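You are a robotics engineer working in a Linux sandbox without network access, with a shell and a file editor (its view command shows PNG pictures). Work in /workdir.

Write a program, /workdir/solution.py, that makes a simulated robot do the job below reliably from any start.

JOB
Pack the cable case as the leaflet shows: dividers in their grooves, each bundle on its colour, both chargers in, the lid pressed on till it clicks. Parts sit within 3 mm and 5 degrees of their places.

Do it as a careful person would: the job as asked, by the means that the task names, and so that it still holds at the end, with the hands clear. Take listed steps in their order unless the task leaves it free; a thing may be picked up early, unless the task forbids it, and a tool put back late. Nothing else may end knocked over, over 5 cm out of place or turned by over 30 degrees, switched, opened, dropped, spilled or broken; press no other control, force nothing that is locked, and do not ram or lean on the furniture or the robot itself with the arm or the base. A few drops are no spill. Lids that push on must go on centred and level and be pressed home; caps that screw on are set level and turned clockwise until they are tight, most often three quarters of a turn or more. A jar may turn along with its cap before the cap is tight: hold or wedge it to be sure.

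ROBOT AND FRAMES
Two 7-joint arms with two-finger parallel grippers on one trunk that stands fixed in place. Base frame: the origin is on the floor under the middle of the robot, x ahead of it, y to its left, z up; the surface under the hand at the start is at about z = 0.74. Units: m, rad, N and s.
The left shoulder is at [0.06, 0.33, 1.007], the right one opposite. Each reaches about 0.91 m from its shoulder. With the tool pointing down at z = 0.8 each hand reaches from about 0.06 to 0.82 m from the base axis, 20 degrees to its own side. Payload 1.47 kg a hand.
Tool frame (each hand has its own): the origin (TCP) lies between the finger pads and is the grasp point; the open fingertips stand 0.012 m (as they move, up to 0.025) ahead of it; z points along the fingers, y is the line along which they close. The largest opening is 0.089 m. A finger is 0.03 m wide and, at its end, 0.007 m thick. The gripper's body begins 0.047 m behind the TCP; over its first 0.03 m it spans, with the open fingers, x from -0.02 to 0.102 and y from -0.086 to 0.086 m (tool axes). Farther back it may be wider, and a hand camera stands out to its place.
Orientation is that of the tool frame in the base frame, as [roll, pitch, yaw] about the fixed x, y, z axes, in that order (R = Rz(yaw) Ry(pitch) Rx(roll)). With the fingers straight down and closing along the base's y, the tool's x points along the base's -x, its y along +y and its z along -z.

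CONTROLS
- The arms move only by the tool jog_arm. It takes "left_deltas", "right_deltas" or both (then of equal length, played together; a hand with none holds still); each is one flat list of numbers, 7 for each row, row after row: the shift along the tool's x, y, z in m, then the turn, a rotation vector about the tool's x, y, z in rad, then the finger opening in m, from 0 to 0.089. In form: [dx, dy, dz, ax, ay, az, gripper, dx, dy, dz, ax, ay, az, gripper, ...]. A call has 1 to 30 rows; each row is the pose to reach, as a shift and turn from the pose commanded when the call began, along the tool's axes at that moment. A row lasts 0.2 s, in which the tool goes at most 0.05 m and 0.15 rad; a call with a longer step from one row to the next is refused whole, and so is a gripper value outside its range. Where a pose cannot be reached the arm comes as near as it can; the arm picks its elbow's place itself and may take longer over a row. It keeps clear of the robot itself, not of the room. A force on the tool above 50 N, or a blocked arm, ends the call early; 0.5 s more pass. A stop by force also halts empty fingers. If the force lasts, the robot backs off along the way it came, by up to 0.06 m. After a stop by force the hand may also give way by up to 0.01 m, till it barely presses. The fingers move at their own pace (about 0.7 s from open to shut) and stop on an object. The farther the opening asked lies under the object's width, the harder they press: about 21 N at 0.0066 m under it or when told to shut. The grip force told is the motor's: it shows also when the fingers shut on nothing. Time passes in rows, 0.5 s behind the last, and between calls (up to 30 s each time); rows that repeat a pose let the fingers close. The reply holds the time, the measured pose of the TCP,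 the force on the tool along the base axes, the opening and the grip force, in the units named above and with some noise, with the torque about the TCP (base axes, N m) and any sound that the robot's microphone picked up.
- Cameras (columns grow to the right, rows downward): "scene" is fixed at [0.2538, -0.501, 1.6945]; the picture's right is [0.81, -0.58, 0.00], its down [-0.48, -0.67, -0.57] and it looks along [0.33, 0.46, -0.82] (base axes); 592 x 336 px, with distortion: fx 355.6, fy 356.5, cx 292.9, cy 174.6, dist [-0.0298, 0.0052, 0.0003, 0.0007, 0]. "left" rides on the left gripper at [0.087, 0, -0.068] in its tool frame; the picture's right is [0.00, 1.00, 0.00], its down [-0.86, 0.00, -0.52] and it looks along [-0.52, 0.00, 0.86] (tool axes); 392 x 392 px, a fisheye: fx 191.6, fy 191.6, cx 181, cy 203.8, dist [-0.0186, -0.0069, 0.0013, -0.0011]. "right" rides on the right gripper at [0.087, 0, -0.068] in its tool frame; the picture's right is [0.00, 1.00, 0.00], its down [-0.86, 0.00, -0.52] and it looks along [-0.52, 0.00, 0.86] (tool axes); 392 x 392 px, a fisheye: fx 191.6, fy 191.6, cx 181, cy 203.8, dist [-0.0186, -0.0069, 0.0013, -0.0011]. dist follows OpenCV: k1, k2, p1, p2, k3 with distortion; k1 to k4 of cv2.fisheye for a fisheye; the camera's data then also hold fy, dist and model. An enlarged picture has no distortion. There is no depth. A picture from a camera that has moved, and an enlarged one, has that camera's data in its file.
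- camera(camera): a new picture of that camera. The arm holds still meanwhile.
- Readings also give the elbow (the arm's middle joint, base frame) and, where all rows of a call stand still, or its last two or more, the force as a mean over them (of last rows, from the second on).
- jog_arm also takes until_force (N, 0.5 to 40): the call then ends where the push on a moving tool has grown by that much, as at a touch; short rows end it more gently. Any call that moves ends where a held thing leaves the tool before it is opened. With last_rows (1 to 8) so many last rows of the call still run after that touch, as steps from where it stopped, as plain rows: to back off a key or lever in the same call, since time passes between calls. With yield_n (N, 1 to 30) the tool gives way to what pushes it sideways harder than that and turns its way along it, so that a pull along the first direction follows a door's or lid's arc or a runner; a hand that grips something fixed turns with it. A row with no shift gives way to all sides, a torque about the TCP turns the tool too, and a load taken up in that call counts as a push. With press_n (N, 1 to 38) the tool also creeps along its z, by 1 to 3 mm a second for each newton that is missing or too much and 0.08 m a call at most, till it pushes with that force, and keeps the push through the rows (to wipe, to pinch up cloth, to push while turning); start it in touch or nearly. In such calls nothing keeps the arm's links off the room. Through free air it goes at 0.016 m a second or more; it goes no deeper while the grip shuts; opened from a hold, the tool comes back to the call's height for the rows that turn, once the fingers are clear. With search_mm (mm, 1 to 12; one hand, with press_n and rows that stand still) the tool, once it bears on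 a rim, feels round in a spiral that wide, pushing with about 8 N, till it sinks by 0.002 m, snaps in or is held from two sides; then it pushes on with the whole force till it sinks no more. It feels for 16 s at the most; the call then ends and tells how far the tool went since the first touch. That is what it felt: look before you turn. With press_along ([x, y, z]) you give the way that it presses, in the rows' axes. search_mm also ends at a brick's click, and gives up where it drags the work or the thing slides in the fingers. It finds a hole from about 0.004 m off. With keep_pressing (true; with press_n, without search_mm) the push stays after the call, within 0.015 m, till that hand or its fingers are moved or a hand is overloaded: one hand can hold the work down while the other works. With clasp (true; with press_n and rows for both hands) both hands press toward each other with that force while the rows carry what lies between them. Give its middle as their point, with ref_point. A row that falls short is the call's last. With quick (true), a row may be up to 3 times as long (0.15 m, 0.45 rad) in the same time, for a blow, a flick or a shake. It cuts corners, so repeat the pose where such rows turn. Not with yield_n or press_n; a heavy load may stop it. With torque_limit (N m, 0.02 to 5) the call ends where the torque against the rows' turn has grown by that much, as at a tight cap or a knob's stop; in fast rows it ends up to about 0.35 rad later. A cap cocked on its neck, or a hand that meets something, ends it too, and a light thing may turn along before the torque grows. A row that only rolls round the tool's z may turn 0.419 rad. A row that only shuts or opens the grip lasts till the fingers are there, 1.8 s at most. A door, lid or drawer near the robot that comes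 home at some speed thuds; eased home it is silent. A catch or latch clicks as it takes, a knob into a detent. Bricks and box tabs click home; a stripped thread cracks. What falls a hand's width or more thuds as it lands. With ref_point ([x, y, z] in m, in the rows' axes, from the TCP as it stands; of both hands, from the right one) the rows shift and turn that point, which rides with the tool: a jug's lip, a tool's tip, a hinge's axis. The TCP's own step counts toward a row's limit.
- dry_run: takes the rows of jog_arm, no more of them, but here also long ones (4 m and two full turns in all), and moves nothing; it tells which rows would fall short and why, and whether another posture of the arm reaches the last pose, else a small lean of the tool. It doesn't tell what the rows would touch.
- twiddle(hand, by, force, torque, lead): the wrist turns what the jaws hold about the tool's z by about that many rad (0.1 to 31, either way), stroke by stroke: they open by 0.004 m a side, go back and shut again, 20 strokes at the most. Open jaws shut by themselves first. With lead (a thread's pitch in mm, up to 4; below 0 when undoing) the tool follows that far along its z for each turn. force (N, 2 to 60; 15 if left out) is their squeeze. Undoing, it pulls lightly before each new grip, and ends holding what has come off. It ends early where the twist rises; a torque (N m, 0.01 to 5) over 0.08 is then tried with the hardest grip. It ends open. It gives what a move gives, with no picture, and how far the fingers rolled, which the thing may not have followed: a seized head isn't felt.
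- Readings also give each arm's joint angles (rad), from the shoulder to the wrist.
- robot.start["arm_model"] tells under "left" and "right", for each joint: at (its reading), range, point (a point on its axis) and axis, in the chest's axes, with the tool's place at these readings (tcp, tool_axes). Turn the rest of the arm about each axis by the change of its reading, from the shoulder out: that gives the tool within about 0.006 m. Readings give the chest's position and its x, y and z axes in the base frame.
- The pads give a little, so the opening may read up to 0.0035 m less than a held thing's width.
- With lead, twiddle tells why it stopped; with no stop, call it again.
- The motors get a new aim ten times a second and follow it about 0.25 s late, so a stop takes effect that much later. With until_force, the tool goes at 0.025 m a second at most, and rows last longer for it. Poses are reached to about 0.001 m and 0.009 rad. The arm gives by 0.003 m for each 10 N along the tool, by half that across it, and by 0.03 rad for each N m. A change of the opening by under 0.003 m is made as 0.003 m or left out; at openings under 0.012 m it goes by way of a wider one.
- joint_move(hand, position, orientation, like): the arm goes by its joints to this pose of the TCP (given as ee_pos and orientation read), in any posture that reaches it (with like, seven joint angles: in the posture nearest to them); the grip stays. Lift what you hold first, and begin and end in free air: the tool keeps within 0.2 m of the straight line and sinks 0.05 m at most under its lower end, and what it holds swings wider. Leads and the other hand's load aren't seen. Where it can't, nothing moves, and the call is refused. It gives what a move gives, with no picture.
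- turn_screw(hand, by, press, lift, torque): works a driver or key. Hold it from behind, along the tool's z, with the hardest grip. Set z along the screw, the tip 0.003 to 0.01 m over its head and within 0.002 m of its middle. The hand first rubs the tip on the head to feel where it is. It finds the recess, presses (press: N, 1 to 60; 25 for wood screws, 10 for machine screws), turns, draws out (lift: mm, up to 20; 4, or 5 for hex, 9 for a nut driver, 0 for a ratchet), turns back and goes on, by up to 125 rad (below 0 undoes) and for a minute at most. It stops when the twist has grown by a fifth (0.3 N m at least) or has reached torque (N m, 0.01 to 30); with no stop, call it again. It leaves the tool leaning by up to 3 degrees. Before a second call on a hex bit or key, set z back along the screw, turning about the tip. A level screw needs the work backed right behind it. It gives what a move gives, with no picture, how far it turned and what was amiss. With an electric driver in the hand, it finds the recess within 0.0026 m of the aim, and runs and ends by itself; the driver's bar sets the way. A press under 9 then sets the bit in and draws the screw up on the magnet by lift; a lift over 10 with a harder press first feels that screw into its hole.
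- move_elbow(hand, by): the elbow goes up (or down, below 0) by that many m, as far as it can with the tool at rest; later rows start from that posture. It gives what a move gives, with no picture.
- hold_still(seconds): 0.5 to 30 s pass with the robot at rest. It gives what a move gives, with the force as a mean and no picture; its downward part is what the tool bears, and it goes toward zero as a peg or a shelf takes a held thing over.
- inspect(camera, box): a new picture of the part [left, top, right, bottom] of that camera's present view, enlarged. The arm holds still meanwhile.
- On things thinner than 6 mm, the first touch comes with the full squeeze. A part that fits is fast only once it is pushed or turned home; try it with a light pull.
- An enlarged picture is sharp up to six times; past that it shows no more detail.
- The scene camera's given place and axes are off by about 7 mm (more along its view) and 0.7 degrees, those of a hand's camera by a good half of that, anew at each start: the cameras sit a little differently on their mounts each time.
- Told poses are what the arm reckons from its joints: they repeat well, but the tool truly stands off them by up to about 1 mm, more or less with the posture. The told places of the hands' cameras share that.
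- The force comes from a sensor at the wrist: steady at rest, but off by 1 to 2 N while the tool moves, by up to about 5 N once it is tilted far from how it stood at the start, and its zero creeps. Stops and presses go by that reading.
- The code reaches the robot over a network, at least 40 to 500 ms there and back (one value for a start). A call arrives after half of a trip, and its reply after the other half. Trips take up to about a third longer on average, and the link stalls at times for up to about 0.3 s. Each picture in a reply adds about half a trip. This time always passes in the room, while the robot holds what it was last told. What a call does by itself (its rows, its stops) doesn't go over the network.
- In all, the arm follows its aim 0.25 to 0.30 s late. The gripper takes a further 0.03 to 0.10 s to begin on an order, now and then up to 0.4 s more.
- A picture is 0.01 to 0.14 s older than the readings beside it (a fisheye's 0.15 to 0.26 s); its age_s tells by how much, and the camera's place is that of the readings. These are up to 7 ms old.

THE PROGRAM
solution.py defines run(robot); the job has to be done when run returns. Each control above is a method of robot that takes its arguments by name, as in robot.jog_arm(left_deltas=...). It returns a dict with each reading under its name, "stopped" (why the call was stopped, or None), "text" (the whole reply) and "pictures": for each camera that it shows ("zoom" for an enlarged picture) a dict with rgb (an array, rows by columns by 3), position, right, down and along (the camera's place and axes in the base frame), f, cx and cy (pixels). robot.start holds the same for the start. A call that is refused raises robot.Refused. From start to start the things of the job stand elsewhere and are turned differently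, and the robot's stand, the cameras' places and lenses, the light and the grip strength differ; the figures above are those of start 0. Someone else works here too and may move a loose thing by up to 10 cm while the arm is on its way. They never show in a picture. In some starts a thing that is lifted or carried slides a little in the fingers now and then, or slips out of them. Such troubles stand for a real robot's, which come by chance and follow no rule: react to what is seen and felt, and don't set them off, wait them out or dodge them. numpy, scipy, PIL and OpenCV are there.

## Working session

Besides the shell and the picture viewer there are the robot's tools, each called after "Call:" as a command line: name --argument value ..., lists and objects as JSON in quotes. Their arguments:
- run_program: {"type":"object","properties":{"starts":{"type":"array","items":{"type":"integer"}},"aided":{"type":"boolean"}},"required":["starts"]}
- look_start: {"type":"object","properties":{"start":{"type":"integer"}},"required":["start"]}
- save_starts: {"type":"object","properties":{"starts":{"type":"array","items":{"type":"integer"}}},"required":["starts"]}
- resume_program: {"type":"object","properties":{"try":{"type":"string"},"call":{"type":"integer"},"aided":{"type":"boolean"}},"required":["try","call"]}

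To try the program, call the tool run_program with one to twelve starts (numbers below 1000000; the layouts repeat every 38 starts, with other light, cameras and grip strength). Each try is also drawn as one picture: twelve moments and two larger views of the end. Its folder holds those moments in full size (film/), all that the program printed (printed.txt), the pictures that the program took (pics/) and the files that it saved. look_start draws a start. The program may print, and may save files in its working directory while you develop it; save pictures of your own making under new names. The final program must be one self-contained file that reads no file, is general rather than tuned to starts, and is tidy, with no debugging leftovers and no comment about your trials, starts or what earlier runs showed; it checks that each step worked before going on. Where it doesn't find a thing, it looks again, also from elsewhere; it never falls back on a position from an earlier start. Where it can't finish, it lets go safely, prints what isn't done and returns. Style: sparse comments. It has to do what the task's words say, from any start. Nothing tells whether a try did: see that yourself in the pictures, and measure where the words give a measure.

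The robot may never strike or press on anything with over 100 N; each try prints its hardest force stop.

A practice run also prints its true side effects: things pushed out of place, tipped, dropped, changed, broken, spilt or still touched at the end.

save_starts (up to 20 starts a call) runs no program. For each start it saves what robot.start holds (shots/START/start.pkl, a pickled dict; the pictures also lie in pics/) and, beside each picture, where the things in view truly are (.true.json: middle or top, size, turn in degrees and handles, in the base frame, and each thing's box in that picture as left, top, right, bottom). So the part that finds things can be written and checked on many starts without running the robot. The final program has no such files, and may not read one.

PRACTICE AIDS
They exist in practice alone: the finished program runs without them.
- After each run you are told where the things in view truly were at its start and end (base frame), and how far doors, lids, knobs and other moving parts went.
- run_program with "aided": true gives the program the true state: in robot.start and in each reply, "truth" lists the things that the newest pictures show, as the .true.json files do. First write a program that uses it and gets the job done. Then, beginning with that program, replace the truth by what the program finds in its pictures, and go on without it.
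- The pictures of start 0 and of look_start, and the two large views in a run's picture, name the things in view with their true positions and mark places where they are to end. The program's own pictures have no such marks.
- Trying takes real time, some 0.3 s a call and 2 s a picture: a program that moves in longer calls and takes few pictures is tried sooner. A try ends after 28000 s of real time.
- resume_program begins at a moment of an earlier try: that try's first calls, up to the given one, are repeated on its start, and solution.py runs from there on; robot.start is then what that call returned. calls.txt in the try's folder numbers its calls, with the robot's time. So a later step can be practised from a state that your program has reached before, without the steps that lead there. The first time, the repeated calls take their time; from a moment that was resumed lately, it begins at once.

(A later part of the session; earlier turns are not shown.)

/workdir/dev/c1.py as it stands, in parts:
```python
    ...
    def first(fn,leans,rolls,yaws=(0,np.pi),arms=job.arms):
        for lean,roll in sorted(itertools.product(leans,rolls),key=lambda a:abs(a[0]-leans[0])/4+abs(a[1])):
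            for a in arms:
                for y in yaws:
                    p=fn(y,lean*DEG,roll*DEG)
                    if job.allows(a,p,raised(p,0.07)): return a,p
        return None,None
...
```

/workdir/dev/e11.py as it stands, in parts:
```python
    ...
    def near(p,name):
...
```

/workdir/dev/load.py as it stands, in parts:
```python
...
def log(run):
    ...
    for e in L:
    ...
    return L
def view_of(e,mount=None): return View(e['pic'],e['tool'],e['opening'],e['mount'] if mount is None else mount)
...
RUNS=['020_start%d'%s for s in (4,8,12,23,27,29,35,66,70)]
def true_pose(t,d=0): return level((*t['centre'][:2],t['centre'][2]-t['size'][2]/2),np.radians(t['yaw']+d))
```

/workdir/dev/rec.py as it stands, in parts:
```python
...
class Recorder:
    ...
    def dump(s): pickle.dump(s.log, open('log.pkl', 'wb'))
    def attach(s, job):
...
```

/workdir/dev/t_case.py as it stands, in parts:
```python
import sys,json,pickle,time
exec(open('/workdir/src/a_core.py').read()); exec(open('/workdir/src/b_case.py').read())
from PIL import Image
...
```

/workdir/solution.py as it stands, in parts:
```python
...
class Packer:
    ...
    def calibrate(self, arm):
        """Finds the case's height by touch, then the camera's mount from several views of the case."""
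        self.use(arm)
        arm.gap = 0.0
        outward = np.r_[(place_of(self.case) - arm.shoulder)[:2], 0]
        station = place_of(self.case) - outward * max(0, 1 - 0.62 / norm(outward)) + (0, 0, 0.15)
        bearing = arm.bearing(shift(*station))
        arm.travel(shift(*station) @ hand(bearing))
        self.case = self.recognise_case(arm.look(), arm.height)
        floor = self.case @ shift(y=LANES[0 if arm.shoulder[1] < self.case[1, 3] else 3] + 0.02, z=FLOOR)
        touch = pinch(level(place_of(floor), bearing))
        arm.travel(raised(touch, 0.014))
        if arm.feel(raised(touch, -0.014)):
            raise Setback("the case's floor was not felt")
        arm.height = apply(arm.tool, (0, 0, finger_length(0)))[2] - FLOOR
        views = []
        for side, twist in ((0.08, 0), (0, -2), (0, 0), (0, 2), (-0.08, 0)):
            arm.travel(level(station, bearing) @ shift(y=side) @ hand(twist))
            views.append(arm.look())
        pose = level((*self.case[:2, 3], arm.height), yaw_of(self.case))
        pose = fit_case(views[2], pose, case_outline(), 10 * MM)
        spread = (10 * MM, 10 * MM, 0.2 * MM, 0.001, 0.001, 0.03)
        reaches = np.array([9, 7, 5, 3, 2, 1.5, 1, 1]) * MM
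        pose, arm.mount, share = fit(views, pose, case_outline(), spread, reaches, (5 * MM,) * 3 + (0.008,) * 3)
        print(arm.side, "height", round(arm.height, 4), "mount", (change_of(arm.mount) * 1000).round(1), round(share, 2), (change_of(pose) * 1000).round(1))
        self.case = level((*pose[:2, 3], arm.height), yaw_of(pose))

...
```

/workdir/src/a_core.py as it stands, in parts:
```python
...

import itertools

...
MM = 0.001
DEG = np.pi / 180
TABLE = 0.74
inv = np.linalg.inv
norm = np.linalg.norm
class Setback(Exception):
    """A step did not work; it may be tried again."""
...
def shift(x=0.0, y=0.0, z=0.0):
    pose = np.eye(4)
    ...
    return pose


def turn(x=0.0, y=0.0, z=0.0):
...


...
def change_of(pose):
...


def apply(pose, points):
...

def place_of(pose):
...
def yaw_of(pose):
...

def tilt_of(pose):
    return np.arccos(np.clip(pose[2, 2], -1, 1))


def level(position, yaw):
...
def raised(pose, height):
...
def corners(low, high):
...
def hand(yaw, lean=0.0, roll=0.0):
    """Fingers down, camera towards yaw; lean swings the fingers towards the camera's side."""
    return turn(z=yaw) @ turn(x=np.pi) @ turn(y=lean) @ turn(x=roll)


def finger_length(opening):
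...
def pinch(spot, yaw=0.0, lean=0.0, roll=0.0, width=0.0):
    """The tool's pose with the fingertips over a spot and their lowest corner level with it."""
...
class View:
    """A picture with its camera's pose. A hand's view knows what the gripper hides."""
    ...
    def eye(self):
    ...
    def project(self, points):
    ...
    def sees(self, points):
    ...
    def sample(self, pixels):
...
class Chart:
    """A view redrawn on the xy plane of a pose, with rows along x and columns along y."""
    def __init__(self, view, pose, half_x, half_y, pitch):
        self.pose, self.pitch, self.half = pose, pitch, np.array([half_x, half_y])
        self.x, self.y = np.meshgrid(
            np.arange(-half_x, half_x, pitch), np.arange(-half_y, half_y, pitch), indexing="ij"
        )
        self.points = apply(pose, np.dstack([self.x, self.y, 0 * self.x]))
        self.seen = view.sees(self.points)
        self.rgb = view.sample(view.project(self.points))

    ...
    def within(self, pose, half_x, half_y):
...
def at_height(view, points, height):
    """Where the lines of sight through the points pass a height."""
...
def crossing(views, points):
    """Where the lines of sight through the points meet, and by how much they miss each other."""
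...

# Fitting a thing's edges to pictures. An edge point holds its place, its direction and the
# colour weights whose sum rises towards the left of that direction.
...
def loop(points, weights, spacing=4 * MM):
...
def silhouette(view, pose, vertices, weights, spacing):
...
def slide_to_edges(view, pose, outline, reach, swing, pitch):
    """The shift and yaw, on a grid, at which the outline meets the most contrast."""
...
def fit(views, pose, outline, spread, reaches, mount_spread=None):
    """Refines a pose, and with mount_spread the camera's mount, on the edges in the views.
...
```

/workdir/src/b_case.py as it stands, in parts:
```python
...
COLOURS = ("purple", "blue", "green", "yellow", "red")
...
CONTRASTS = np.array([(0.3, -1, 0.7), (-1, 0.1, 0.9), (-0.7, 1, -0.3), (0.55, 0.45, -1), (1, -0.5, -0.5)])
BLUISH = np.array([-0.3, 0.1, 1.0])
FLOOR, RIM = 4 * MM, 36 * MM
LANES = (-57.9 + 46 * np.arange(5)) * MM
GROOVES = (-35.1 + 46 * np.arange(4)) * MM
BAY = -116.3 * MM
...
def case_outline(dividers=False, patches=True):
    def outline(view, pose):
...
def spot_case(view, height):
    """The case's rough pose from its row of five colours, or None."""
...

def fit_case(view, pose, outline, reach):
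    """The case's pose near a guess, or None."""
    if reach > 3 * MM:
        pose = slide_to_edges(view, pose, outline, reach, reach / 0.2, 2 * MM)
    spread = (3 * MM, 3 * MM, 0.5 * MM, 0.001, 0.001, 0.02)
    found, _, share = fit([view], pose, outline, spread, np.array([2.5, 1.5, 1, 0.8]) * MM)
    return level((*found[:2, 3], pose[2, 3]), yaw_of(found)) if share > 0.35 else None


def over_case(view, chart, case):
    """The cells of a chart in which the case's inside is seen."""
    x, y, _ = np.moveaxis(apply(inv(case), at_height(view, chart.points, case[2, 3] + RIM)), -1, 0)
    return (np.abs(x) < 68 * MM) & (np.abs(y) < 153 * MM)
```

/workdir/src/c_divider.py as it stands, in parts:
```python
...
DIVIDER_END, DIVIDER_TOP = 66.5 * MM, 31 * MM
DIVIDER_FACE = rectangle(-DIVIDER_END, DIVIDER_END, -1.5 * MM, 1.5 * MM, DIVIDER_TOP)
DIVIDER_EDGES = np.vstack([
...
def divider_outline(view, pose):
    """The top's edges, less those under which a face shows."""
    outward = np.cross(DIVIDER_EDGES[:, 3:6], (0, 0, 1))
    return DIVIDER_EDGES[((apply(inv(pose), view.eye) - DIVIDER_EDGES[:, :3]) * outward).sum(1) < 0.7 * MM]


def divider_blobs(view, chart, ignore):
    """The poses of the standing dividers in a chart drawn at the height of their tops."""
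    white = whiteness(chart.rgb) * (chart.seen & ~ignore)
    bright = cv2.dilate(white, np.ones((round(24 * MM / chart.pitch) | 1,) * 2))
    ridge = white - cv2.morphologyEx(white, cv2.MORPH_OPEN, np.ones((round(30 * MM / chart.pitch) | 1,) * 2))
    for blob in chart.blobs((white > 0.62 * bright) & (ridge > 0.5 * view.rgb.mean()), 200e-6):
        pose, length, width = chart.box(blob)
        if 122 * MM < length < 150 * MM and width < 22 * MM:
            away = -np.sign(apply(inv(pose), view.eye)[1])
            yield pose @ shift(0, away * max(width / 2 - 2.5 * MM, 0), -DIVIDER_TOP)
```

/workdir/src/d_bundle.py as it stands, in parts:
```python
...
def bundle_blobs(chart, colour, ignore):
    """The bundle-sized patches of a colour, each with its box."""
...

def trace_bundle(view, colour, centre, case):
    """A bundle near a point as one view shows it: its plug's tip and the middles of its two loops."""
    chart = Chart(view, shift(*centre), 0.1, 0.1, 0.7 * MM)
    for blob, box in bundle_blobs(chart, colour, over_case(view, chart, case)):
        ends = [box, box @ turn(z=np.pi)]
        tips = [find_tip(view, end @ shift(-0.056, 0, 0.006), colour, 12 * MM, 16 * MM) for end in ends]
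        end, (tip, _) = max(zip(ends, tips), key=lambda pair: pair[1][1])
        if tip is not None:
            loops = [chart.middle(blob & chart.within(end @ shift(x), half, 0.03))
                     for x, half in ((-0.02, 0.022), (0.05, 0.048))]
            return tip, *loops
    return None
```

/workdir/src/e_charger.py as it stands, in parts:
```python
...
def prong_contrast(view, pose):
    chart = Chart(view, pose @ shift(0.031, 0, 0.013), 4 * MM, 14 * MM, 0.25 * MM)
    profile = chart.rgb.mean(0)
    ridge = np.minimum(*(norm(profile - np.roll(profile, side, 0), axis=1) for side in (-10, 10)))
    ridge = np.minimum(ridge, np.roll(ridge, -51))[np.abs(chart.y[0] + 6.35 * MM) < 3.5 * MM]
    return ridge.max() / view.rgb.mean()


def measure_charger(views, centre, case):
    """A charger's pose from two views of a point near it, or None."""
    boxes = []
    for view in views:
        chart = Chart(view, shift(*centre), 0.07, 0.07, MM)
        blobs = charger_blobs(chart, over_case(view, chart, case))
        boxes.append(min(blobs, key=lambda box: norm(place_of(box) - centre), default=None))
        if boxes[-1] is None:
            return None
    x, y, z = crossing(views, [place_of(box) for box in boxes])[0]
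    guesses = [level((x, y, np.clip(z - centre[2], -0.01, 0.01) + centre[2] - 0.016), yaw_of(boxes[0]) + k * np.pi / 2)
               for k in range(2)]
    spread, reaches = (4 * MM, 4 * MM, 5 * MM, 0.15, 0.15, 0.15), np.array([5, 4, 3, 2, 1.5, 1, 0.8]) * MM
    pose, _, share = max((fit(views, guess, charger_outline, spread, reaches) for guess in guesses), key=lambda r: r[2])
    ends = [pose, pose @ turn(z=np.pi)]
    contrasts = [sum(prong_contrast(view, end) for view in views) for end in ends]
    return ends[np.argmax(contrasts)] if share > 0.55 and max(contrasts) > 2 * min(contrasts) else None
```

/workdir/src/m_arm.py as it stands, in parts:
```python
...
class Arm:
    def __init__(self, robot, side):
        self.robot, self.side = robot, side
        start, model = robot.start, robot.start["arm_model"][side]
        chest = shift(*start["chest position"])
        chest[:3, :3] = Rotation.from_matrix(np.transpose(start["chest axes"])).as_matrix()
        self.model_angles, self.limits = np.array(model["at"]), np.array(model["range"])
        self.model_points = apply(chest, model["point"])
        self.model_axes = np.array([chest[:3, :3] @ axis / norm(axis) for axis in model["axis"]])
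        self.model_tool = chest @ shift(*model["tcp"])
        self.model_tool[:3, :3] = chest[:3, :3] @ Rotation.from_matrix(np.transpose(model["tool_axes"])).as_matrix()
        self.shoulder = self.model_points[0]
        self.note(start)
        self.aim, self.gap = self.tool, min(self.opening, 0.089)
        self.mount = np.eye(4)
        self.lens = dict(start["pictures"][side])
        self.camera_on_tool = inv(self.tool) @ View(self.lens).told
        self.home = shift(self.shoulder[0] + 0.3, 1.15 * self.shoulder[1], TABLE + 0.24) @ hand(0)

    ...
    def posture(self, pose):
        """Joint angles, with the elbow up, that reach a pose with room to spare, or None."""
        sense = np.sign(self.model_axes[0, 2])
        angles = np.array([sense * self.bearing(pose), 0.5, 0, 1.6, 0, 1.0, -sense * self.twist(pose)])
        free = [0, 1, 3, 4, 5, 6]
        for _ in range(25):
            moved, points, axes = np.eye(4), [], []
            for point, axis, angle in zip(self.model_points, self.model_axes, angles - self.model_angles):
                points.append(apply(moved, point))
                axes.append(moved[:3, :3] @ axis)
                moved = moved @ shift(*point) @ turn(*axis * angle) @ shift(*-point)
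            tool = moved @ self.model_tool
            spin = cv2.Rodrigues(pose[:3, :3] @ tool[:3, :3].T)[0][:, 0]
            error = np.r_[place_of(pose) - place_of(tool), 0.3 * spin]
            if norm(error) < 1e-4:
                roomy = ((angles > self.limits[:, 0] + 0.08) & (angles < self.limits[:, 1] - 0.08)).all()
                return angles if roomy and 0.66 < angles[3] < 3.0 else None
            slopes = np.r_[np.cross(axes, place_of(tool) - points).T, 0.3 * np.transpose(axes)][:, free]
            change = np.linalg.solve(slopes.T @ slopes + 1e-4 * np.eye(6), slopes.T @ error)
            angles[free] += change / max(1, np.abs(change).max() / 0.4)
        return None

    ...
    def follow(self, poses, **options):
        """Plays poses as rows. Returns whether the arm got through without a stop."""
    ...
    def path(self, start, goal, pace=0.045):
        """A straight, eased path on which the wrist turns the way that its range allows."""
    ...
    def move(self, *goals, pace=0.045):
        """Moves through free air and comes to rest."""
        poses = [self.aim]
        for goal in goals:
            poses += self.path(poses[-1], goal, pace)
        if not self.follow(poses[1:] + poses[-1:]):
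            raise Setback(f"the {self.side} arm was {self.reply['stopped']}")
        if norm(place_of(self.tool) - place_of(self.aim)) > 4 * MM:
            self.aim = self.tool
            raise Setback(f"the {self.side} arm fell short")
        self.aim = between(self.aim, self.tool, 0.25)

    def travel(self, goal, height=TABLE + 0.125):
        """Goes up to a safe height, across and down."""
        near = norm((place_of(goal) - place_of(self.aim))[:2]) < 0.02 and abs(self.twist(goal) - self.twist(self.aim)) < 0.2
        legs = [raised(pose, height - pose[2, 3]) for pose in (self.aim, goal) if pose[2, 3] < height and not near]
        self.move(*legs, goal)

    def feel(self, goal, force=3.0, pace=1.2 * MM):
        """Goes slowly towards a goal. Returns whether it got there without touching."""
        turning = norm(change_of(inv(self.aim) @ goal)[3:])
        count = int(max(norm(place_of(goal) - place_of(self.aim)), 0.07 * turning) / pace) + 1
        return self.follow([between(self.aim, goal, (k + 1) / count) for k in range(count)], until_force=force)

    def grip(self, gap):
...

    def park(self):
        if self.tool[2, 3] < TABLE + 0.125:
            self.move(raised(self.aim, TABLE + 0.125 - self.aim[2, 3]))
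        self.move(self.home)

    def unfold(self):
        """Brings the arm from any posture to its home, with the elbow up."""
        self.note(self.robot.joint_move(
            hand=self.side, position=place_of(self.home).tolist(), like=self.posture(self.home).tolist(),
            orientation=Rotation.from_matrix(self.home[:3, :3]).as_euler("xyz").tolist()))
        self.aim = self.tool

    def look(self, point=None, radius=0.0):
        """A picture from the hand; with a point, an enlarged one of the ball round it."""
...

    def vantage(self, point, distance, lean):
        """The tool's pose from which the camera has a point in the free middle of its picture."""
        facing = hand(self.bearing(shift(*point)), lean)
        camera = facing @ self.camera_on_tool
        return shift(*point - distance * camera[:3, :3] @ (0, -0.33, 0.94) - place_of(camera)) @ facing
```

```bash
cd /workdir; python3 - <<'E'
s=open('src/a_core.py').read()
s=s.replace("return turn(z=yaw) @ turn(x=np.pi) @ turn(y=lean) @ turn(x=roll)","return turn(z=yaw) @ turn(x=np.pi + roll) @ turn(y=lean)")
s=s.replace('''def tilt_of(pose):''','''def distance(pose, other):
    return norm(place_of(pose) - place_of(other))


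def tilt_of(pose):''')
s+='''

def refine(view, pose, outline, reach, spread, least_share):
    """A thing's pose within reach of a guess, or None."""
    if reach > 3 * MM:
        lever = np.abs(outline(view, pose)[:, :2]).max()
        pose = slide_to_edges(view, pose, outline, reach, min(0.7 * reach / lever, 0.2), max(reach / 7, MM))
    pose, _, share = fit([view], pose, outline, spread, np.array([3, 2, 1.5, 1, 0.8]) * MM)
    return pose if share > least_share else None
'''
s=s.replace('''inv = np.linalg.inv''','''CRUISE = TABLE + 0.125
LYING = (3 * MM, 3 * MM, 0.5 * MM, 0.001, 0.001, 0.03)
inv = np.linalg.inv''')
open('src/a_core.py','w').write(s)

s=open('src/b_case.py').read()
a=s.index('def fit_case'); b=s.index('def over_case')
s=s[:a]+'''def lanes_agree(view, pose):
    votes = []
    for colour, y in enumerate(LANES):
        points = apply(pose, [(x, y + side, 0.018) for x in np.linspace(-0.04, 0.04, 9) for side in (-0.007, 0.007)])
        points = points[view.sees(points)]
        if len(points) > 8:
            votes.append(np.argmax(CONTRASTS @ view.sample(view.project(points)[None])[0].mean(0)) == colour)
    return 2 * sum(votes) >= len(votes)


def fit_case(view, pose, outline, reach):
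    """The case's pose near a guess, or None."""
    found = refine(view, pose, outline, reach, LYING, 0.4)
    if found is None or not lanes_agree(view, found):
        return None
    return level((*found[:2, 3], pose[2, 3]), yaw_of(found))


def over_case(view, chart, case):
    """The cells of a chart in which the case is seen."""
    return np.any([
        (np.abs(apply(inv(case), at_height(view, chart.points, case[2, 3] + z))[..., :2]) < (0.072, 0.157)).all(-1)
        for z in (RIM, RIM / 2, 0)
    ], axis=0)
'''
open('src/b_case.py','w').write(s)

s=open('src/c_divider.py').read()
a=s.index('DIVIDER_FACE ='); b=s.index('def divider_blobs')
s=s[:a]+'''DIVIDER = corners((-DIVIDER_END - 0.2 * MM, -1.7 * MM, 0), (DIVIDER_END + 0.2 * MM, 1.7 * MM, DIVIDER_TOP))


def divider_outline(view, pose):
    return silhouette(view, pose, DIVIDER, BLUISH, 1.3 * MM)


'''+s[b:].replace("def divider_blobs(view, chart, ignore)","def divider_blobs(chart, ignore)").replace("view.rgb.mean()","chart.view.rgb.mean()").replace("view.eye","chart.view.eye")
open('src/c_divider.py','w').write(s)
s=open('src/a_core.py').read()
s=s.replace("self.pose, self.pitch, self.half = pose, pitch, np.array([half_x, half_y])","self.view, self.pose, self.pitch = view, pose, pitch")
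open('src/a_core.py','w').write(s)

s=open('src/d_bundle.py').read()
s=s.replace('''-x end.

''','''-x end.
# By colour: the middles of the plug's tip and of the far loop.

TIPS = np.array([(-53.0, side, 23.4) for side in (-3.4, 0.3, 2.2, 1.8, -2.4)]) * MM
LOOPS = np.array([(28.6, -1.3, 15), (29.4, 1.0, 15), (28.4, 0.5, 15), (30.3, 0.7, 15), (28.2, -0.6, 15)]) * MM

''')
s=s.replace('''def trace_bundle(view, colour, centre, case):''','''def trace_bundle(view, colour, centre, ignore):''').replace("over_case(view, chart, case)","ignore(chart)")
s+='''

def bundle_pose(colour, tip, loop):
    """The pose of an upright bundle with its plug's tip and its far loop at these places."""
    def sighting(start, end):
        x, y, z = end - start
        return level(start, np.arctan2(y, x)) @ turn(y=-np.arctan2(z, np.hypot(x, y)))

    return sighting(tip, loop) @ inv(sighting(TIPS[colour], LOOPS[colour]))


def measure_bundle(views, colour, centre, ignore):
    """A bundle's pose from two views of a point near it, or None. One that is not upright has its roll."""
    traces = [trace_bundle(view, colour, centre, ignore) for view in views]
    if any(trace is None for trace in traces):
        return None
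    (tip, miss), (near, _), (far, _) = (crossing(views, points) for points in zip(*traces))
    if miss > 2.5 * MM or abs(norm(far - tip) - 0.083) > 0.009:
        return None
    axis = level((near + far) / 2, np.arctan2(*(far - near)[1::-1]))
    _, side, rise = apply(inv(axis), tip) - (0, 0, near[2] - far[2])
    if rise > -2 * MM and abs(side) < max(rise, 0) + 6 * MM:
        return bundle_pose(colour, tip, far)
    return axis @ turn(x=np.arctan2(-side, rise)) @ shift(-0.005, 0, -0.014)
'''
open('src/d_bundle.py','w').write(s)

s=open('src/e_charger.py').read()
s=s.replace("def measure_charger(views, centre, case):","def measure_charger(views, centre, ignore):").replace("over_case(view, chart, case)","ignore(chart)")
open('src/e_charger.py','w').write(s)
s=open('src/b_case.py').read()
s=s.replace("def over_case(view, chart, case):","def over_case(chart, case):").replace("at_height(view, chart.points","at_height(chart.view, chart.points")
open('src/b_case.py','w').write(s)

s=open('src/m_arm.py').read()
a=s.index('    def travel'); b=s.index('    def feel')
s=s[:a]+'''    def travel(self, goal):
        """Goes up to a safe height, across and down; a wide turn is made at half reach."""
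        def drawn_in(pose):
            outward = np.r_[(place_of(pose) - self.shoulder)[:2], 0]
            return shift(*outward * (np.clip(norm(outward), 0.46, 0.57) / norm(outward) - 1)) @ pose

        change = change_of(inv(self.aim) @ goal)
        if norm((place_of(goal) - place_of(self.aim))[:2]) < 0.02 and norm(change[3:]) < 0.2:
            return self.move(goal)
        start, end = (raised(pose, max(CRUISE - pose[2, 3], 0)) for pose in (self.aim, goal))
        detour = [] if self.reaches(*self.path(start, end)[2:-2:3]) else [drawn_in(start), drawn_in(end)]
        return self.move(start, *detour, end, goal)

'''+s[b:]
s=s.replace('''        for goal in goals:
            poses += self.path(poses[-1], goal, pace)
        if not self.follow(poses[1:] + poses[-1:]):''','''        for goal in goals:
            if not np.allclose(goal, poses[-1]):
                poses += self.path(poses[-1], goal, pace)
        if not self.follow(poses[1:] + poses[-1:]):''')
a=s.index('    def park'); b=s.index('    def unfold')
s=s[:a]+'''    def rise(self, height, pace=0.015):
        self.move(raised(self.aim, height), pace=pace)

'''+s[b:]
s=s.replace("0.66 < angles[3]","0.62 < angles[3]")
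s=s.replace("        self.mount = np.eye(4)\n","        self.mount, self.height = np.eye(4), TABLE + 8 * MM\n")
s=s.replace("def vantage(self, point, distance, lean)","def vantage(self, point, away, lean)").replace("point - distance * camera","point - away * camera")
open('src/m_arm.py','w').write(s)
E
cat > src/p_job.py <<'E'


# The job.

HAND_HULL = np.vstack([
    corners((-0.015, -0.035, 0.0), (0.015, 0.035, 0.02)),
    corners((-0.02, -0.086, -0.077), (0.04, 0.086, -0.047)),
    corners((0.04, -0.035, -0.09), (0.11, 0.035, -0.047)),
    corners((-0.06, -0.06, -0.27), (0.06, 0.06, -0.15)),
])
LOOKOUTS = np.array([(0.05, -0.275), (-0.08, -0.24), (0.15, -0.22), (0.15, 0), (-0.1, 0), (0.08, 0.31), (-0.06, 0.3),
                     (0.12, 0.42)])
ROLLS = (0, 4, -4, 8, -8, 12, -12, 17, -17)
HALF_TURNS = (np.eye(4), turn(z=np.pi))
HELD = (3 * MM, 0.5 * MM, 1.5 * MM, 0.004, 0.03, 0.01)


@dataclass
class Grasp:
    """How a thing is taken. approach and hold are the tool's poses in the thing's frame before and
    after the fingers have squared it up; seat is where it goes, in the case's frame."""

    thing: np.ndarray
    approach: np.ndarray
    hold: np.ndarray
    seat: np.ndarray
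    arm: Arm = None

    @property
    def carried(self):
        return self.arm.tool @ inv(self.hold)


def pinches(spot, yaws, leans, rolls=(0,), width=0.0):
    """Approaches and holds at a spot, the best first."""
    for lean, roll in sorted(itertools.product(leans, rolls), key=lambda pair: leans.index(pair[0]) + abs(pair[1]) / 3):
        for yaw in yaws:
            yield pinch(spot, yaw, lean * DEG, roll * DEG, width), pinch(spot, yaw, lean * DEG, 0, width)


class Bench:
    """Looking, reaching and gripping at the work place."""

    def __init__(self, robot):
        self.robot = robot
        self.arms = [Arm(robot, "left"), Arm(robot, "right")]
        self.case = self.origin = self.grasp = None
        self.outline = case_outline()

    def nearest(self, point):
        return sorted(self.arms, key=lambda arm: norm(arm.shoulder - point))

    def use(self, arm):
        """Sends the other arm home."""
        for other in self.arms:
            if other is not arm and distance(other.aim, other.home) > 0.01:
                other.travel(other.home)
        self.case = level((*self.case[:2, 3], arm.height), yaw_of(self.case))

    def allows(self, arm, *poses):
        """Whether the arm reaches the poses from above, with its hand clear of the leaflet and the wall."""
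        x, y, z = np.vstack([apply(inv(self.origin) @ pose, HAND_HULL) for pose in poses]).T
        above = [raised(pose, CRUISE - pose[2, 3]) for pose in poses if pose[2, 3] < CRUISE]
        return (x < 0.273 + 0.55 * z).all() and (y < 0.54).all() and arm.reaches(*above, *poses)

    def inspect(self, point, away, radius=None, sides=(0.0,), arm=None):
        """The arm that looked at a point from above, and its view for each step to the side."""
        for lean, arm in itertools.product((11, 21, 31, 41, 51, 1), [arm] if arm else self.nearest(point)[:1]):
            poses = [arm.vantage(point, away, lean * DEG) @ shift(y=side) for side in sides]
            if self.allows(arm, *poses):
                self.use(arm)
                arm.gap, views = 0.0, []
                for pose in poses:
                    arm.travel(pose)
                    views.append(arm.look(point, radius) if radius else arm.look())
                return arm, views
        raise Setback("a place could not be looked at")

    def off_limits(self, chart):
        """The cells of a chart that show the case or lie beside the work place."""
        x, y, _ = np.moveaxis(apply(inv(self.origin), chart.points), -1, 0)
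        return over_case(chart, self.case) | (x > 0.268) | (y < -0.388) | (y > 0.535)

    def search(self, blobs, expected, height, pitch):
        """Yields what blobs() finds on the work place, seen from one lookout after another."""
        for x, y in sorted(LOOKOUTS, key=lambda lookout: norm(lookout - expected)):
            arm, (view,) = self.inspect(apply(self.origin, (x, y, 0)), 0.27)
            if (case := fit_case(view, self.case, self.outline, 6 * MM)) is not None:
                self.case = case
            centre = self.origin @ shift(0.01, y, arm.height - self.origin[2, 3] + height)
            chart = Chart(view, centre, 0.27, 0.28, pitch)
            yield from blobs(chart, self.off_limits(chart))

    def find_case(self, arm):
        for x, y in ((0, 0), (-0.05, 0.1), (-0.05, -0.1)):
            view = self.inspect(apply(self.origin, (x, y, 0)), 0.29, arm=arm)[1][0]
            rough = spot_case(view, arm.height)
            if rough is not None and (case := fit_case(view, rough, self.outline, 14 * MM)) is not None:
                self.case = case
                return
        raise Setback("the case was not found")

    def hover(self, arm, pose_on_case, radius=None):
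        """Goes to a pose over the case, wherever that now stands, and returns the view from there."""
        for _ in range(4):
            if not self.allows(arm, self.case @ pose_on_case):
                raise Setback("the case is out of reach")
            arm.travel(self.case @ pose_on_case)
            view = arm.look()
            before, case = self.case, fit_case(view, self.case, self.outline, 6 * MM)
            if case is None:
                self.find_case(arm)
                continue
            self.case = case
            if distance(before, case) < 4 * MM:
                return view
        raise Setback("the case could not be sighted")

    def prepare(self):
        views = [View(self.robot.start["pictures"][arm.side], arm.tool, arm.opening) for arm in self.arms]
        for arm in self.arms:
            arm.unfold()
        looks = itertools.chain(views, (arm.look() for arm in self.arms))
        self.case = next((pose for view in looks if (pose := spot_case(view, self.arms[0].height)) is not None), None)
        if self.case is None:
            raise Setback("the case was not found")
        self.origin = self.case
        for arm in self.arms:
            self.persist(self.calibrate, arm)
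        self.origin = self.case

    def calibrate(self, arm):
        """Finds the case's height by touch, then the camera's mount from several views of the case."""
        self.use(arm)
        arm.gap, arm.mount = 0.0, np.eye(4)
        outward = np.r_[(place_of(self.case) - arm.shoulder)[:2], 0]
        station = place_of(self.case) - outward * max(0, 1 - 0.62 / norm(outward)) + (0, 0, 0.15)
        bearing, views = arm.bearing(shift(*station)), []
        for side, twist in ((0.08, 0), (0, -2), (0, 0), (0, 2), (-0.08, 0)):
            arm.travel(level(station, bearing) @ shift(y=side) @ hand(twist))
            views.append(arm.look())
        pose = spot_case(views[2], arm.height)
        if pose is None:
            raise Setback("the case was not found")
        self.case = pose = slide_to_edges(views[2], pose, self.outline, 14 * MM, 0.07, 2 * MM)
        spots = [apply(pose, (0, y, FLOOR)) for y in (-0.03, 0.09)]
        touch = pinch(level(min(spots, key=lambda spot: norm(spot - arm.shoulder)), bearing))
        arm.travel(raised(touch, 0.045))
        missed = not arm.feel(raised(touch, 0.012), pace=4 * MM) or arm.feel(raised(touch, -0.012))
        height = apply(arm.tool, (0, 0, finger_length(0)))[2] - FLOOR
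        arm.rise(0.05)
        if missed:
            raise Setback("the case's floor was not felt")
        spread = (10 * MM, 10 * MM, 0.2 * MM, 0.001, 0.001, 0.03)
        reaches = np.array([9, 7, 5, 3, 2, 1.5, 1, 1]) * MM
        pose, mount, share = fit(views, raised(pose, height - pose[2, 3]), self.outline, spread, reaches,
                                 (5 * MM,) * 3 + (0.008,) * 3)
        if share < 0.6:
            raise Setback("the views of the case disagree")
        arm.mount, arm.height, self.case = mount, height, level((*pose[:2, 3], height), yaw_of(pose))

    def plan(self, grasps):
        """The first of the grasps with which an arm can both take the thing and seat it, or None."""
        for grasp in grasps:
            for arm in self.nearest(place_of(grasp.thing)):
                if self.allows(arm, grasp.thing @ grasp.approach, self.case @ grasp.seat @ grasp.hold):
                    grasp.arm = arm
                    return grasp
        return None

    def take(self, grasp, sight, gap, widths):
        """Takes a thing. sight(arm, pose) gives its pose as seen from just above it, or None."""
        arm = grasp.arm
        self.use(arm)
        arm.gap = gap
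        for _ in range(3):
            arm.travel(raised(grasp.thing @ grasp.approach, 0.04))
            before, seen = grasp.thing, sight(arm, grasp.thing)
            if seen is None or not self.allows(arm, seen @ grasp.approach):
                raise Setback("it is no longer where it was")
            grasp.thing = seen
            if distance(before, seen) < 5 * MM:
                break
        goal = grasp.thing @ grasp.approach
        arm.move(raised(goal, 0.025))
        if not arm.feel(goal, force=4, pace=2.5 * MM):
            raise Setback("the fingers met something")
        arm.grip(0.0)
        self.grasp, self.gap = grasp, gap
        if not widths[0] < arm.opening < widths[1]:
            raise Setback(f"the grip read {arm.opening:.4f} m")
        arm.move(raised(goal, 0.012), raised(grasp.thing @ grasp.hold, 0.045), pace=0.012)
        if not widths[0] < arm.opening < widths[1]:
            raise Setback("it slipped while it was lifted")

    def release(self, gap):
        self.grasp.arm.grip(gap)
        self.grasp = None

    def probe(self, arm, stroke, offsets, force=3.0):
        """Tries stroke(offset), a pose above an opening and one in it, until the way is free."""
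        for offset in offsets:
            above, inside = stroke(offset)
            arm.move(above, pace=6 * MM)
            if arm.feel(inside, force):
                return offset
            self.check_hold()
        arm.move(above, pace=6 * MM)
        raise Setback("it did not go in")

    def check_hold(self):
        if self.grasp.arm.opening < 1.2 * MM:
            raise Setback("it slipped out of the fingers")

    def recover(self):
        """Puts what is held back where it came from and raises the hands."""
        grasp, self.grasp = self.grasp, None
        if grasp and grasp.arm.opening > 1.2 * MM:
            goal = grasp.thing @ grasp.approach
            if distance(grasp.arm.aim, goal) > 0.005:
                grasp.arm.travel(raised(goal, 0.03))
                grasp.arm.feel(goal, pace=2 * MM)
            grasp.arm.grip(self.gap)
        for arm in self.arms:
            arm.rise(max(CRUISE - arm.aim[2, 3], 0))

    def persist(self, action, *arguments, tries=4):
        for remaining in reversed(range(tries)):
            try:
                return action(*arguments)
            except (Setback, self.robot.Refused) as trouble:
                print(f"{action.__name__}: {trouble}")
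                self.recover()
                if not remaining:
                    raise Setback(str(trouble)) from trouble
E
cat > src/q_pack.py <<'E'


class Packer(Bench):
    """The steps of the leaflet."""

    def set_divider(self, groove):
        seat = shift(0, GROOVES[groove], FLOOR)
        for rough in self.search(divider_blobs, (0.05, -0.275), 34 * MM, MM):
            grasp = self.plan(
                Grasp(rough @ end, approach, hold, seat @ way)
                for approach, hold in pinches(shift(-0.004, 0, 0.013), (0,), (15, 22, 8, 30, 0))
                for end in HALF_TURNS for way in HALF_TURNS
            )
            if grasp:
                break
        else:
            raise Setback("no divider was found")

        def sight(arm, pose):
            view = arm.look(apply(pose, (0.005, 0, DIVIDER_TOP)), 0.08)
            return refine(view, raised(pose, arm.height + 3 * MM - pose[2, 3]), divider_outline, 10 * MM, LYING, 0.55)

        self.take(grasp, sight, 0.016, (1.5 * MM, 4.5 * MM))
        self.insert_divider(grasp)
        self.release(0.014)
        grasp.arm.rise(0.05)
        view = grasp.arm.look(apply(self.case @ seat, (0, 0, DIVIDER_TOP)), 0.08)
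        if refine(view, self.case @ seat, divider_outline, 2 * MM, LYING, 0.5) is None:
            raise Setback("the divider is not in its grooves")

    def insert_divider(self, grasp):
        """Puts the end under the camera into its groove, swings the other end in and lowers both."""
        arm, slope, depth = grasp.arm, 4.5 * DEG, 5.5 * MM

        def pose(sunk, tilt, along, side=0.0, swing=0.0):
            corner = grasp.seat @ shift(DIVIDER_END + along, side, RIM - FLOOR - sunk)
            return corner @ turn(z=-swing / (2 * DIVIDER_END)) @ turn(y=tilt) @ shift(-DIVIDER_END) @ grasp.hold

        self.hover(arm, pose(-0.012, slope, 0))
        view = arm.look(apply(grasp.carried, (0.045, 0, DIVIDER_TOP)), 0.04)
        seen = refine(view, grasp.carried, divider_outline, 2 * MM, (3 * MM, MM, 0.3 * MM, 0.002, 0.003, 0.01), 0.5)
        if seen is None:
            raise Setback("the divider was not seen in the fingers")
        grasp.hold = inv(seen) @ arm.tool
        offsets = np.array([0, 0.5, -0.5, 0.1, 1, -1, -0.2, 1.5, -1.5]) * MM
        side = self.probe(arm, lambda side: [self.case @ pose(sunk, slope, -1.2 * MM, side) for sunk in (-3 * MM, depth)],
                          offsets)
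        self.probe(arm, lambda swing: [self.case @ pose(depth, tilt, 0.6 * MM, side, side * 0 + swing) for tilt in (slope, 0)],
                   offsets)
        floor = raised(arm.aim, depth - (RIM - FLOOR))
        arm.feel(raised(floor, 4 * MM), force=6, pace=2.5 * MM)
        arm.feel(raised(floor, -3 * MM), force=6)
        if arm.tool[2, 3] > floor[2, 3] + 2.2 * MM:
            raise Setback("the divider stuck in its grooves")

    def free_spots(self):
        """Poses on the bare table in front of the board, x along the table."""
        view = self.inspect(apply(self.origin, (-0.15, 0, 0)), 0.27)[1][0]
        for y in (0, 0.06, -0.06, 0.12, -0.12, 0.18, -0.18):
            spot = self.origin @ shift(-0.15, y, TABLE - self.origin[2, 3]) @ turn(z=np.pi / 2)
            chart = Chart(view, spot, 0.08, 0.045, 3 * MM)
            red, green, blue = chart.rgb[chart.seen].T
            if chart.seen.mean() > 0.8 and ((red > green) & (green > 1.15 * blue) & (blue > 0.35 * red)).mean() > 0.99:
                yield spot

    def set_aside(self, thing, holds, follow_up, sight, gap, widths):
        """Moves a thing to a free spot, turned so that follow_up(pose) offers a grasp that works."""
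        places = (spot @ turn(z=yaw * DEG) for spot in self.free_spots() for yaw in (0, 180, 25, -25, 155, -155))
        places = list(itertools.islice((place for place in places if self.plan(follow_up(place))), 6))
        grasp = self.plan(Grasp(thing, approach, hold, inv(self.case) @ place)
                          for approach, hold in holds for place in places)
        if grasp is None:
            raise Setback("it lies out of reach")
        place = self.case @ grasp.seat
        self.take(grasp, sight, gap, widths)
        grasp.arm.travel(raised(place @ grasp.hold, 0.02))
        grasp.arm.feel(raised(place @ grasp.hold, -4 * MM), pace=1.5 * MM)
        self.release(gap)
        grasp.arm.rise(0.05)
        return place

    def examine_bundle(self, colour, centre):
        views = self.inspect(centre, 0.175, 0.08, (0.045, -0.045))[1]
        return measure_bundle(views, colour, centre, self.off_limits)

    def find_bundle(self, colour):
        def blobs(chart, ignore):
            return (place_of(box) for _, box in bundle_blobs(chart, colour, ignore))

        for centre in self.search(blobs, (0.08, 0.31), 13 * MM, 1.3 * MM):
            if (bundle := self.examine_bundle(colour, centre)) is not None:
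                return bundle
        raise Setback(f"the {COLOURS[colour]} bundle was not found")

    def lay_bundle(self, colour):
        seat, tip = shift(0, LANES[colour], FLOOR), TIPS[colour]

        def plug_grasps(bundle):
            """Only the fingers' lower corners take the plug, so that they fit into the lane."""
            for lean in np.array([30, 25, 35, 20, 40]) * DEG:
                corner = tip[0] - 0.7 * MM + 0.02 * (lean - 30 * DEG)
                hold = pinch(shift(corner + 0.015 * np.cos(lean), 0.85 * tip[1], tip[2] - 5.9 * MM), 0, lean)
                yield Grasp(bundle, hold, hold, seat)

        def sight(arm, pose):
            view = arm.look(apply(pose, (0, 0, 0.015)), 0.072)
            trace = trace_bundle(view, colour, apply(pose, (0, 0, 0.015)), self.off_limits)
            if trace is None:
                return None
            tip_height, loop_height = apply(pose, [tip, LOOPS[colour]])[:, 2]
            seen = bundle_pose(colour, at_height(view, trace[0], tip_height), at_height(view, trace[2], loop_height))
            return seen if distance(seen, pose) < 6 * MM else None

        bundle = self.find_bundle(colour)
        if tilt_of(bundle) > 40 * DEG:
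            raise Setback("the bundle lies upside down")
        if (grasp := self.plan(plug_grasps(bundle))) is None:
            holds = list(pinches(shift(0.0055, 0, 0.007), (0, np.pi), (0, 10, 20, 30), ROLLS))
            place = self.set_aside(bundle, holds, plug_grasps, sight, 0.038, (0.017, 0.03))
            bundle = self.examine_bundle(colour, apply(place, (0, 0, 0.013)))
            if bundle is None or (grasp := self.plan(plug_grasps(bundle))) is None:
                raise Setback("the bundle did not stay as it was set down")
        self.take(grasp, sight, 0.021, (9.5 * MM, 13 * MM))
        self.lower_bundle(grasp, colour)

    def lower_bundle(self, grasp, colour):
        arm, tip = grasp.arm, TIPS[colour]
        other_lane = shift(0, LANES[(2, 3, 4, 1, 2)[colour]], RIM + 0.014)
        self.hover(arm, other_lane @ grasp.hold)
        carried = grasp.carried
        view = arm.look(apply(carried, (0, 0, 0.015)), 0.068)
        trace = trace_bundle(view, colour, apply(carried, (0, 0, 0.015)), lambda chart: ~chart.within(carried, 0.07, 0.032))
        if trace is None:
            raise Setback("the bundle was not seen in the fingers")
        tip_height, loop_height = apply(carried, [tip, LOOPS[colour]])[:, 2]
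        seen = bundle_pose(colour, at_height(view, trace[0], tip_height), at_height(view, trace[2], loop_height))
        hold = inv(seen) @ arm.tool
        corner, back = apply(hold, [(-0.015, 0, 0.025), (-0.015, 0, 0.008)])
        squeeze = corner[1] - np.clip(corner[1], -0.8 * MM, 0.8 * MM)
        goal = (self.case @ grasp.seat @ shift(0.035 + np.clip(-0.063 - back[0], 0, 2 * MM), 0, 0.5 * MM)
                @ turn(z=squeeze / 0.08) @ shift(-0.035) @ hold)
        arm.move(raised(goal, 0.04))
        self.probe(arm, lambda offset: (raised(shift(*offset) @ goal, 0.036), shift(*offset) @ goal),
                   np.array([(0, 0, 0), (0.8, 0, 0), (0.5, 0.8, 0), (0.5, -0.8, 0)]) * MM)
        self.release(arm.opening + 2.6 * MM)
        arm.rise(0.016, pace=4 * MM)
        arm.gap = 0.03
        arm.rise(0.03)

    def seat_charger(self, pocket):
        seat = shift(0, BAY, FLOOR) @ HALF_TURNS[pocket] @ shift(-0.0393)

        def holds(leans, rolls):
            return list(pinches(shift(0.001, 0, 0.012), (0, np.pi), leans, rolls, 0.036))

        def grasps(charger, leans=(0, 10, 20), rolls=ROLLS[:7]):
            return (Grasp(charger, approach, hold, seat) for approach, hold in holds(leans, rolls))

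        def examine(centre):
            return measure_charger(self.inspect(centre, 0.175, 0.06, (0.045, -0.045))[1], centre, self.off_limits)

        def sight(arm, pose):
            view = arm.look(apply(pose, (0, 0, 0.012)), 0.05)
            return refine(view, pose, charger_outline, 7 * MM, (3 * MM, 3 * MM, MM, 0.03, 0.03, 0.05), 0.6)

        for box in self.search(charger_blobs, (0.05, -0.275), 16 * MM, 1.5 * MM):
            if (charger := examine(place_of(box))) is not None:
                break
        else:
            raise Setback("no charger was found")
        if (grasp := self.plan(grasps(charger))) is None:
            place = self.set_aside(charger, holds((0, 10, 20, 30), ROLLS), lambda pose: grasps(pose, (0,), (0,)),
                                   sight, 0.046, (0.034, 0.038))
            charger = examine(apply(place, (0, 0, 0.016)))
            if charger is None or (grasp := self.plan(grasps(charger))) is None:
                raise Setback("the charger did not stay as it was set down")
        self.take(grasp, sight, 0.046, (0.034, 0.038))
        self.lower_charger(grasp)

    def lower_charger(self, grasp):
        arm = grasp.arm
        self.hover(arm, raised(grasp.seat @ grasp.hold, 0.04))
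        view = arm.look(apply(grasp.carried, (0, 0, 0.012)), 0.045)
        seen = refine(view, grasp.carried, charger_outline, 2 * MM, HELD, 0.5)
        if seen is None:
            raise Setback("the charger was not seen in the fingers")
        grasp.hold = inv(seen) @ arm.tool
        goal = self.case @ grasp.seat @ grasp.hold
        arm.move(raised(goal, 0.036))
        arm.feel(raised(goal, 0.021), pace=3 * MM)
        offsets = np.array([(0, 0), (0, 0.6), (0, -0.6), (0.8, 0), (-0.8, 0), (0.8, 1), (-0.8, -1), (0.8, -1), (-0.8, 1)])
        self.probe(arm, lambda offset: [shift(*offset, z) @ goal for z in (0.02, 3 * MM)], offsets * MM)
        arm.feel(raised(arm.aim, -7 * MM), force=4)
        width = arm.opening
        for slack in (1.7, 2.0, 2.3):
            arm.grip(0.0)
            arm.grip(width + slack * MM)
            if arm.squeeze < 1.5:
                break
        self.grasp = None
        arm.rise(0.016, pace=3 * MM)
        arm.gap = 0.046
        arm.rise(0.03)

    def close_lid(self):
        seat = shift(z=RIM) @ turn(z=np.pi / 2)
        for rough in self.search(lid_blobs, (0.15, 0), LID_TOP, 2 * MM):
            grasp = self.plan(
                Grasp(rough @ end, approach, hold, seat @ way)
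                for approach, hold in pinches(shift(z=LID_TOP + 2 * MM), (0,), (10, 0, 20, 30, 40), ROLLS[:7])
                for end in HALF_TURNS for way in HALF_TURNS if (rough @ end)[:3, 0] @ (self.case @ seat @ way)[:3, 0] > -0.1
            )
            if grasp:
                break
        else:
            raise Setback("the lid was not found")

        def sight(arm, pose):
            return refine(arm.look(), raised(pose, arm.height - pose[2, 3]), lid_outline, 12 * MM, LYING, 0.55)

        self.take(grasp, sight, 0.034, (0.014, 0.018))
        arm = grasp.arm
        arm.move(raised(grasp.thing @ grasp.hold, 0.012))
        seen = refine(arm.look(), grasp.carried, lid_outline, 2 * MM, (3 * MM, MM, MM, 0.005, 0.01, 0.01), 0.5)
        if seen is None:
            raise Setback("the lid was not seen in the fingers")
        grasp.hold = inv(seen) @ arm.tool

        def pose(sunk, tilt, gap):
            corner = grasp.seat @ shift(*LID_HALF + gap, -sunk)
            return corner @ turn(-3 * DEG * tilt, 1.2 * DEG * tilt) @ shift(*-LID_HALF) @ grasp.hold

        self.hover(arm, pose(-0.025, 0, 0))
        depth = 4.5 * MM
        self.probe(arm, lambda gap: [self.case @ pose(sunk, 1, gap) for sunk in (-4 * MM, depth)], (2.5 * MM, 4 * MM))
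        self.probe(arm, lambda gap: [self.case @ pose(depth, tilt, gap) for tilt in (1, 0)],
                   np.array([-1.2, -2, -3]) * MM, force=4)
        arm.feel(raised(arm.aim, -0.02), force=35, pace=2 * MM)
        if "snap" not in arm.reply["text"] and "click" not in arm.reply["text"]:
            raise Setback("the lid did not click")
        self.release(0.034)
        arm.rise(0.06)

    def pack(self):
        self.prepare()
        for groove in reversed(range(4)):
            self.persist(self.set_divider, groove)
            self.outline = case_outline(dividers=True)
        self.outline = case_outline(patches=False)
        for colour in range(5):
            self.persist(self.lay_bundle, colour)
        for pocket in range(2):
            self.persist(self.seat_charger, pocket)
        self.persist(self.close_lid)
        for arm in self.arms:
            arm.travel(arm.home)
E
sed -i 's/^import itertools$/import itertools\nfrom dataclasses import dataclass/' src/a_core.py
cat > dev/run.py <<'E'
class Watch(Recorder):
    """Logs the true state: slides in the hand, stops, results."""
    ref = None
    def __getattr__(s, name):
        inner = Recorder.__getattr__(s, name)
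        def call(**kw):
            r = inner(**kw); g = s.job.grasp if 'job' in s.__dict__ else None
            if name == 'jog_arm':
                h = 'left' if 'left_deltas' in kw else 'right'
                T = shift(*r[h + '_ee_pos']); T[:3, :3] = Rotation.from_euler('xyz', r[h + '_orientation']).as_matrix()
                heard = [l for l in r['text'].split('\n') if 'heard' in l]
                s.trace.write(f"{s.n} t{r['clock']} {[f.name for f in traceback.extract_stack()[:-1] if f.name not in ('follow','call','persist','pack','run','<module>')][-3:]} {h} {(apply(inv(s.job.case), place_of(T)) * 1000).round(1) if s.job.case is not None else ''} F{r[h + '_force']} op{r[h + '_opening']} g{r[h + '_grip_force']} {r['stopped'] or ''} {heard or ''}\n")
                if r['stopped'] and 'grown' not in r['stopped'] and 'until' not in r['stopped'] and 'touch' not in r['stopped']: print('  #', s.n, r['stopped'][:150])
                if heard: print('  #', s.n, heard)
                if g and r.get('truth'):
                    c = apply(T @ inv(g.hold), (0, 0, 0.013)); t = min(r['truth'], key=lambda t: norm(c - t['centre']) + (t['name'] in ('cable case', 'green work board')))
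                    p = apply(inv(T), t['centre']) * 1000
                    s.trace.write(f"      {t['name']} in tool {p.round(1)} yaw {t['yaw']} tilt {t['tilt']}\n")
                    if s.ref is None or s.ref[0] is not g: s.ref = [g, p, 0]
                    s.ref[2] += 1
                    if norm(p - s.ref[1]) > 3.2:
                        if s.ref[2] > 1: print('  # slid', s.n, t['name'], (p - s.ref[1]).round(0), 'tilt', t['tilt'], 'op', r[h + '_opening'])
                        s.ref[1] = p
            return r
        return call
def verdict(truth):
    """Errors of the parts from their places, in the true case's frame."""
    c = [t for t in truth if t['name'] == 'cable case']
    if not c: return 'no case'
    c = c[0]; yaw = (c['yaw'] + 180) % 180 - 90; C = level((*c['centre'][:2], 0.748), np.radians(yaw)); out = []
    for t in truth:
        p = apply(inv(C), t['centre']) * 1000; a = t['yaw'] - yaw
        if abs(p[0]) > 75 or abs(p[1]) > 160: continue
        if t['name'] == 'case divider': d = p - (0, GROOVES[np.abs(GROOVES * 1000 - p[1]).argmin()] * 1000, 19.5); a = (a + 90) % 180 - 90
        elif t['name'] == 'cable bundle': d = p - (0, LANES[np.abs(LANES * 1000 - p[1]).argmin()] * 1000, 17)
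        elif t['name'] == 'travel charger': d = p - (31 * np.sign(p[0]), BAY * 1000, 15.3); a = (a - 90 * np.sign(p[0]) + 180) % 360 - 180
        elif t['name'] == 'case lid': d = p - (0, 0, 43); a = a % 180 - 90
        else: continue
        out.append(f"{t['name'].split()[1][:3]}({d[0]:.0f},{d[1]:.0f},{d[2]:.0f},{a:.0f},t{t['tilt']})" + ('!!' if norm(d) > 2.9 or abs(a) > 4 or t['tilt'] > 4 else ''))
    return f"{len(out)}: " + ' '.join(out).replace('-0,', '0,')
def run(robot):
    R = Watch(robot); R.trace = open('trace.txt', 'w'); job = Packer(R); R.attach(job)
    probe = job.probe
    def counted(arm, stroke, offsets, force=3.0):
        n = R.n; r = probe(arm, stroke, offsets, force); R.trace.write(f'   probe {(R.n - n) // 2}\n'); R.probes.append((R.n - n) // 2); return r
    job.probe = counted; R.probes = []
    try: MAIN(job, R)
    except Setback as e: print('GAVE UP', e)
    finally:
        R.dump(); R.trace.close(); print('probes', ''.join(map(str, R.probes)))
        if R.last.get('truth'): print(verdict(R.last['truth']))
def MAIN(job, R): job.pack()
E
./build.sh dev/rec.py dev/run.py; cat > /tmp/t.py <<'E'
exec(open('/workdir/dev/load.py').read())
for r in RUNS:
    A=log(r); L=[e for e in A if e['kind']=='btop']; out=[]
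    for a,b in zip(L[::2],L[1::2]):
        k,t=a['tag'][1:]; V=[view_of(a),view_of(b)]; T=true_pose(t); c=np.r_[t['centre'][:2],a['height']+0.013]+[0.004,-0.005,0]
        P=measure_bundle(V,k,c,lambda ch:over_case(ch,a['case']))
        d=None if P is None else change_of(inv(T)@P); out.append(f"{k} t{t['tilt']} "+('none' if d is None else str(np.r_[d[:3]*1000,d[3:]/DEG].round(0).astype(int).tolist()).replace(' ','')))
    print(*out)
E
python3 /tmp/t.py
```

```text
1340 solution.py
4 t0 [-1,0,0,0,0,0] 3 t6 [2,-2,0,0,-6,-1] 2 t31 [4,-2,0,0,-7,3] 1 t0 [2,2,1,0,-1,0] 0 t0 [-2,0,-2,0,0,0]
4 t0 [0,0,-1,0,0,0] 3 t0 [0,0,-1,0,0,0] 2 t7 [3,1,1,0,-8,0] 1 t0 [1,1,-1,0,0,1] 0 t0 [-1,0,-1,0,1,0]
4 t0 [0,0,1,0,0,0] 3 t0 [1,-1,-1,0,0,0] 2 t23 [3,-1,2,0,-9,3] 1 t0 [0,-1,0,0,0,0] 0 t0 [0,0,0,0,0,0]
4 t0 [0,1,0,0,0,0] 3 t28 [2,2,0,0,-3,-2] 2 t8 [1,0,1,0,-3,1] 1 t0 [0,0,0,0,0,0] 0 t0 [0,1,1,0,0,0]
4 t0 [0,0,0,0,0,0] 3 t6 [2,0,1,0,-6,0] 2 t0 [0,0,0,0,0,0] 1 t0 [-1,0,-1,0,1,0] 0 t7 [2,1,0,0,-5,1]
4 t0 [0,-1,0,0,0,0] 3 t19 [-1,0,2,0,3,-2] 2 t6 [3,0,0,0,-5,-1] 1 t0 [2,1,2,0,-1,1] 0 t0 [0,-1,0,0,1,0]
4 t0 [0,0,-1,0,0,0] 3 t17 [3,0,2,0,-9,-2] 2 t22 [3,1,1,0,-9,3] 1 t0 [1,-1,0,0,-1,0] 0 t0 [0,-1,0,0,0,0]
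4 t0 [-1,-1,1,0,-1,0] 3 t0 [1,1,0,0,-1,0] 2 t7 [2,-1,-1,0,-5,0] 1 t167 [4,4,23,170,-1,0] 0 t0 [-1,-1,0,0,0,0]
4 t0 [-1,0,1,0,0,0] 3 t8 [4,-1,2,0,-8,0] 2 t6 [2,0,1,0,-5,0] 1 t0 [-1,-1,0,0,0,0] 0 t0 [-1,0,0,0,0,0]
```

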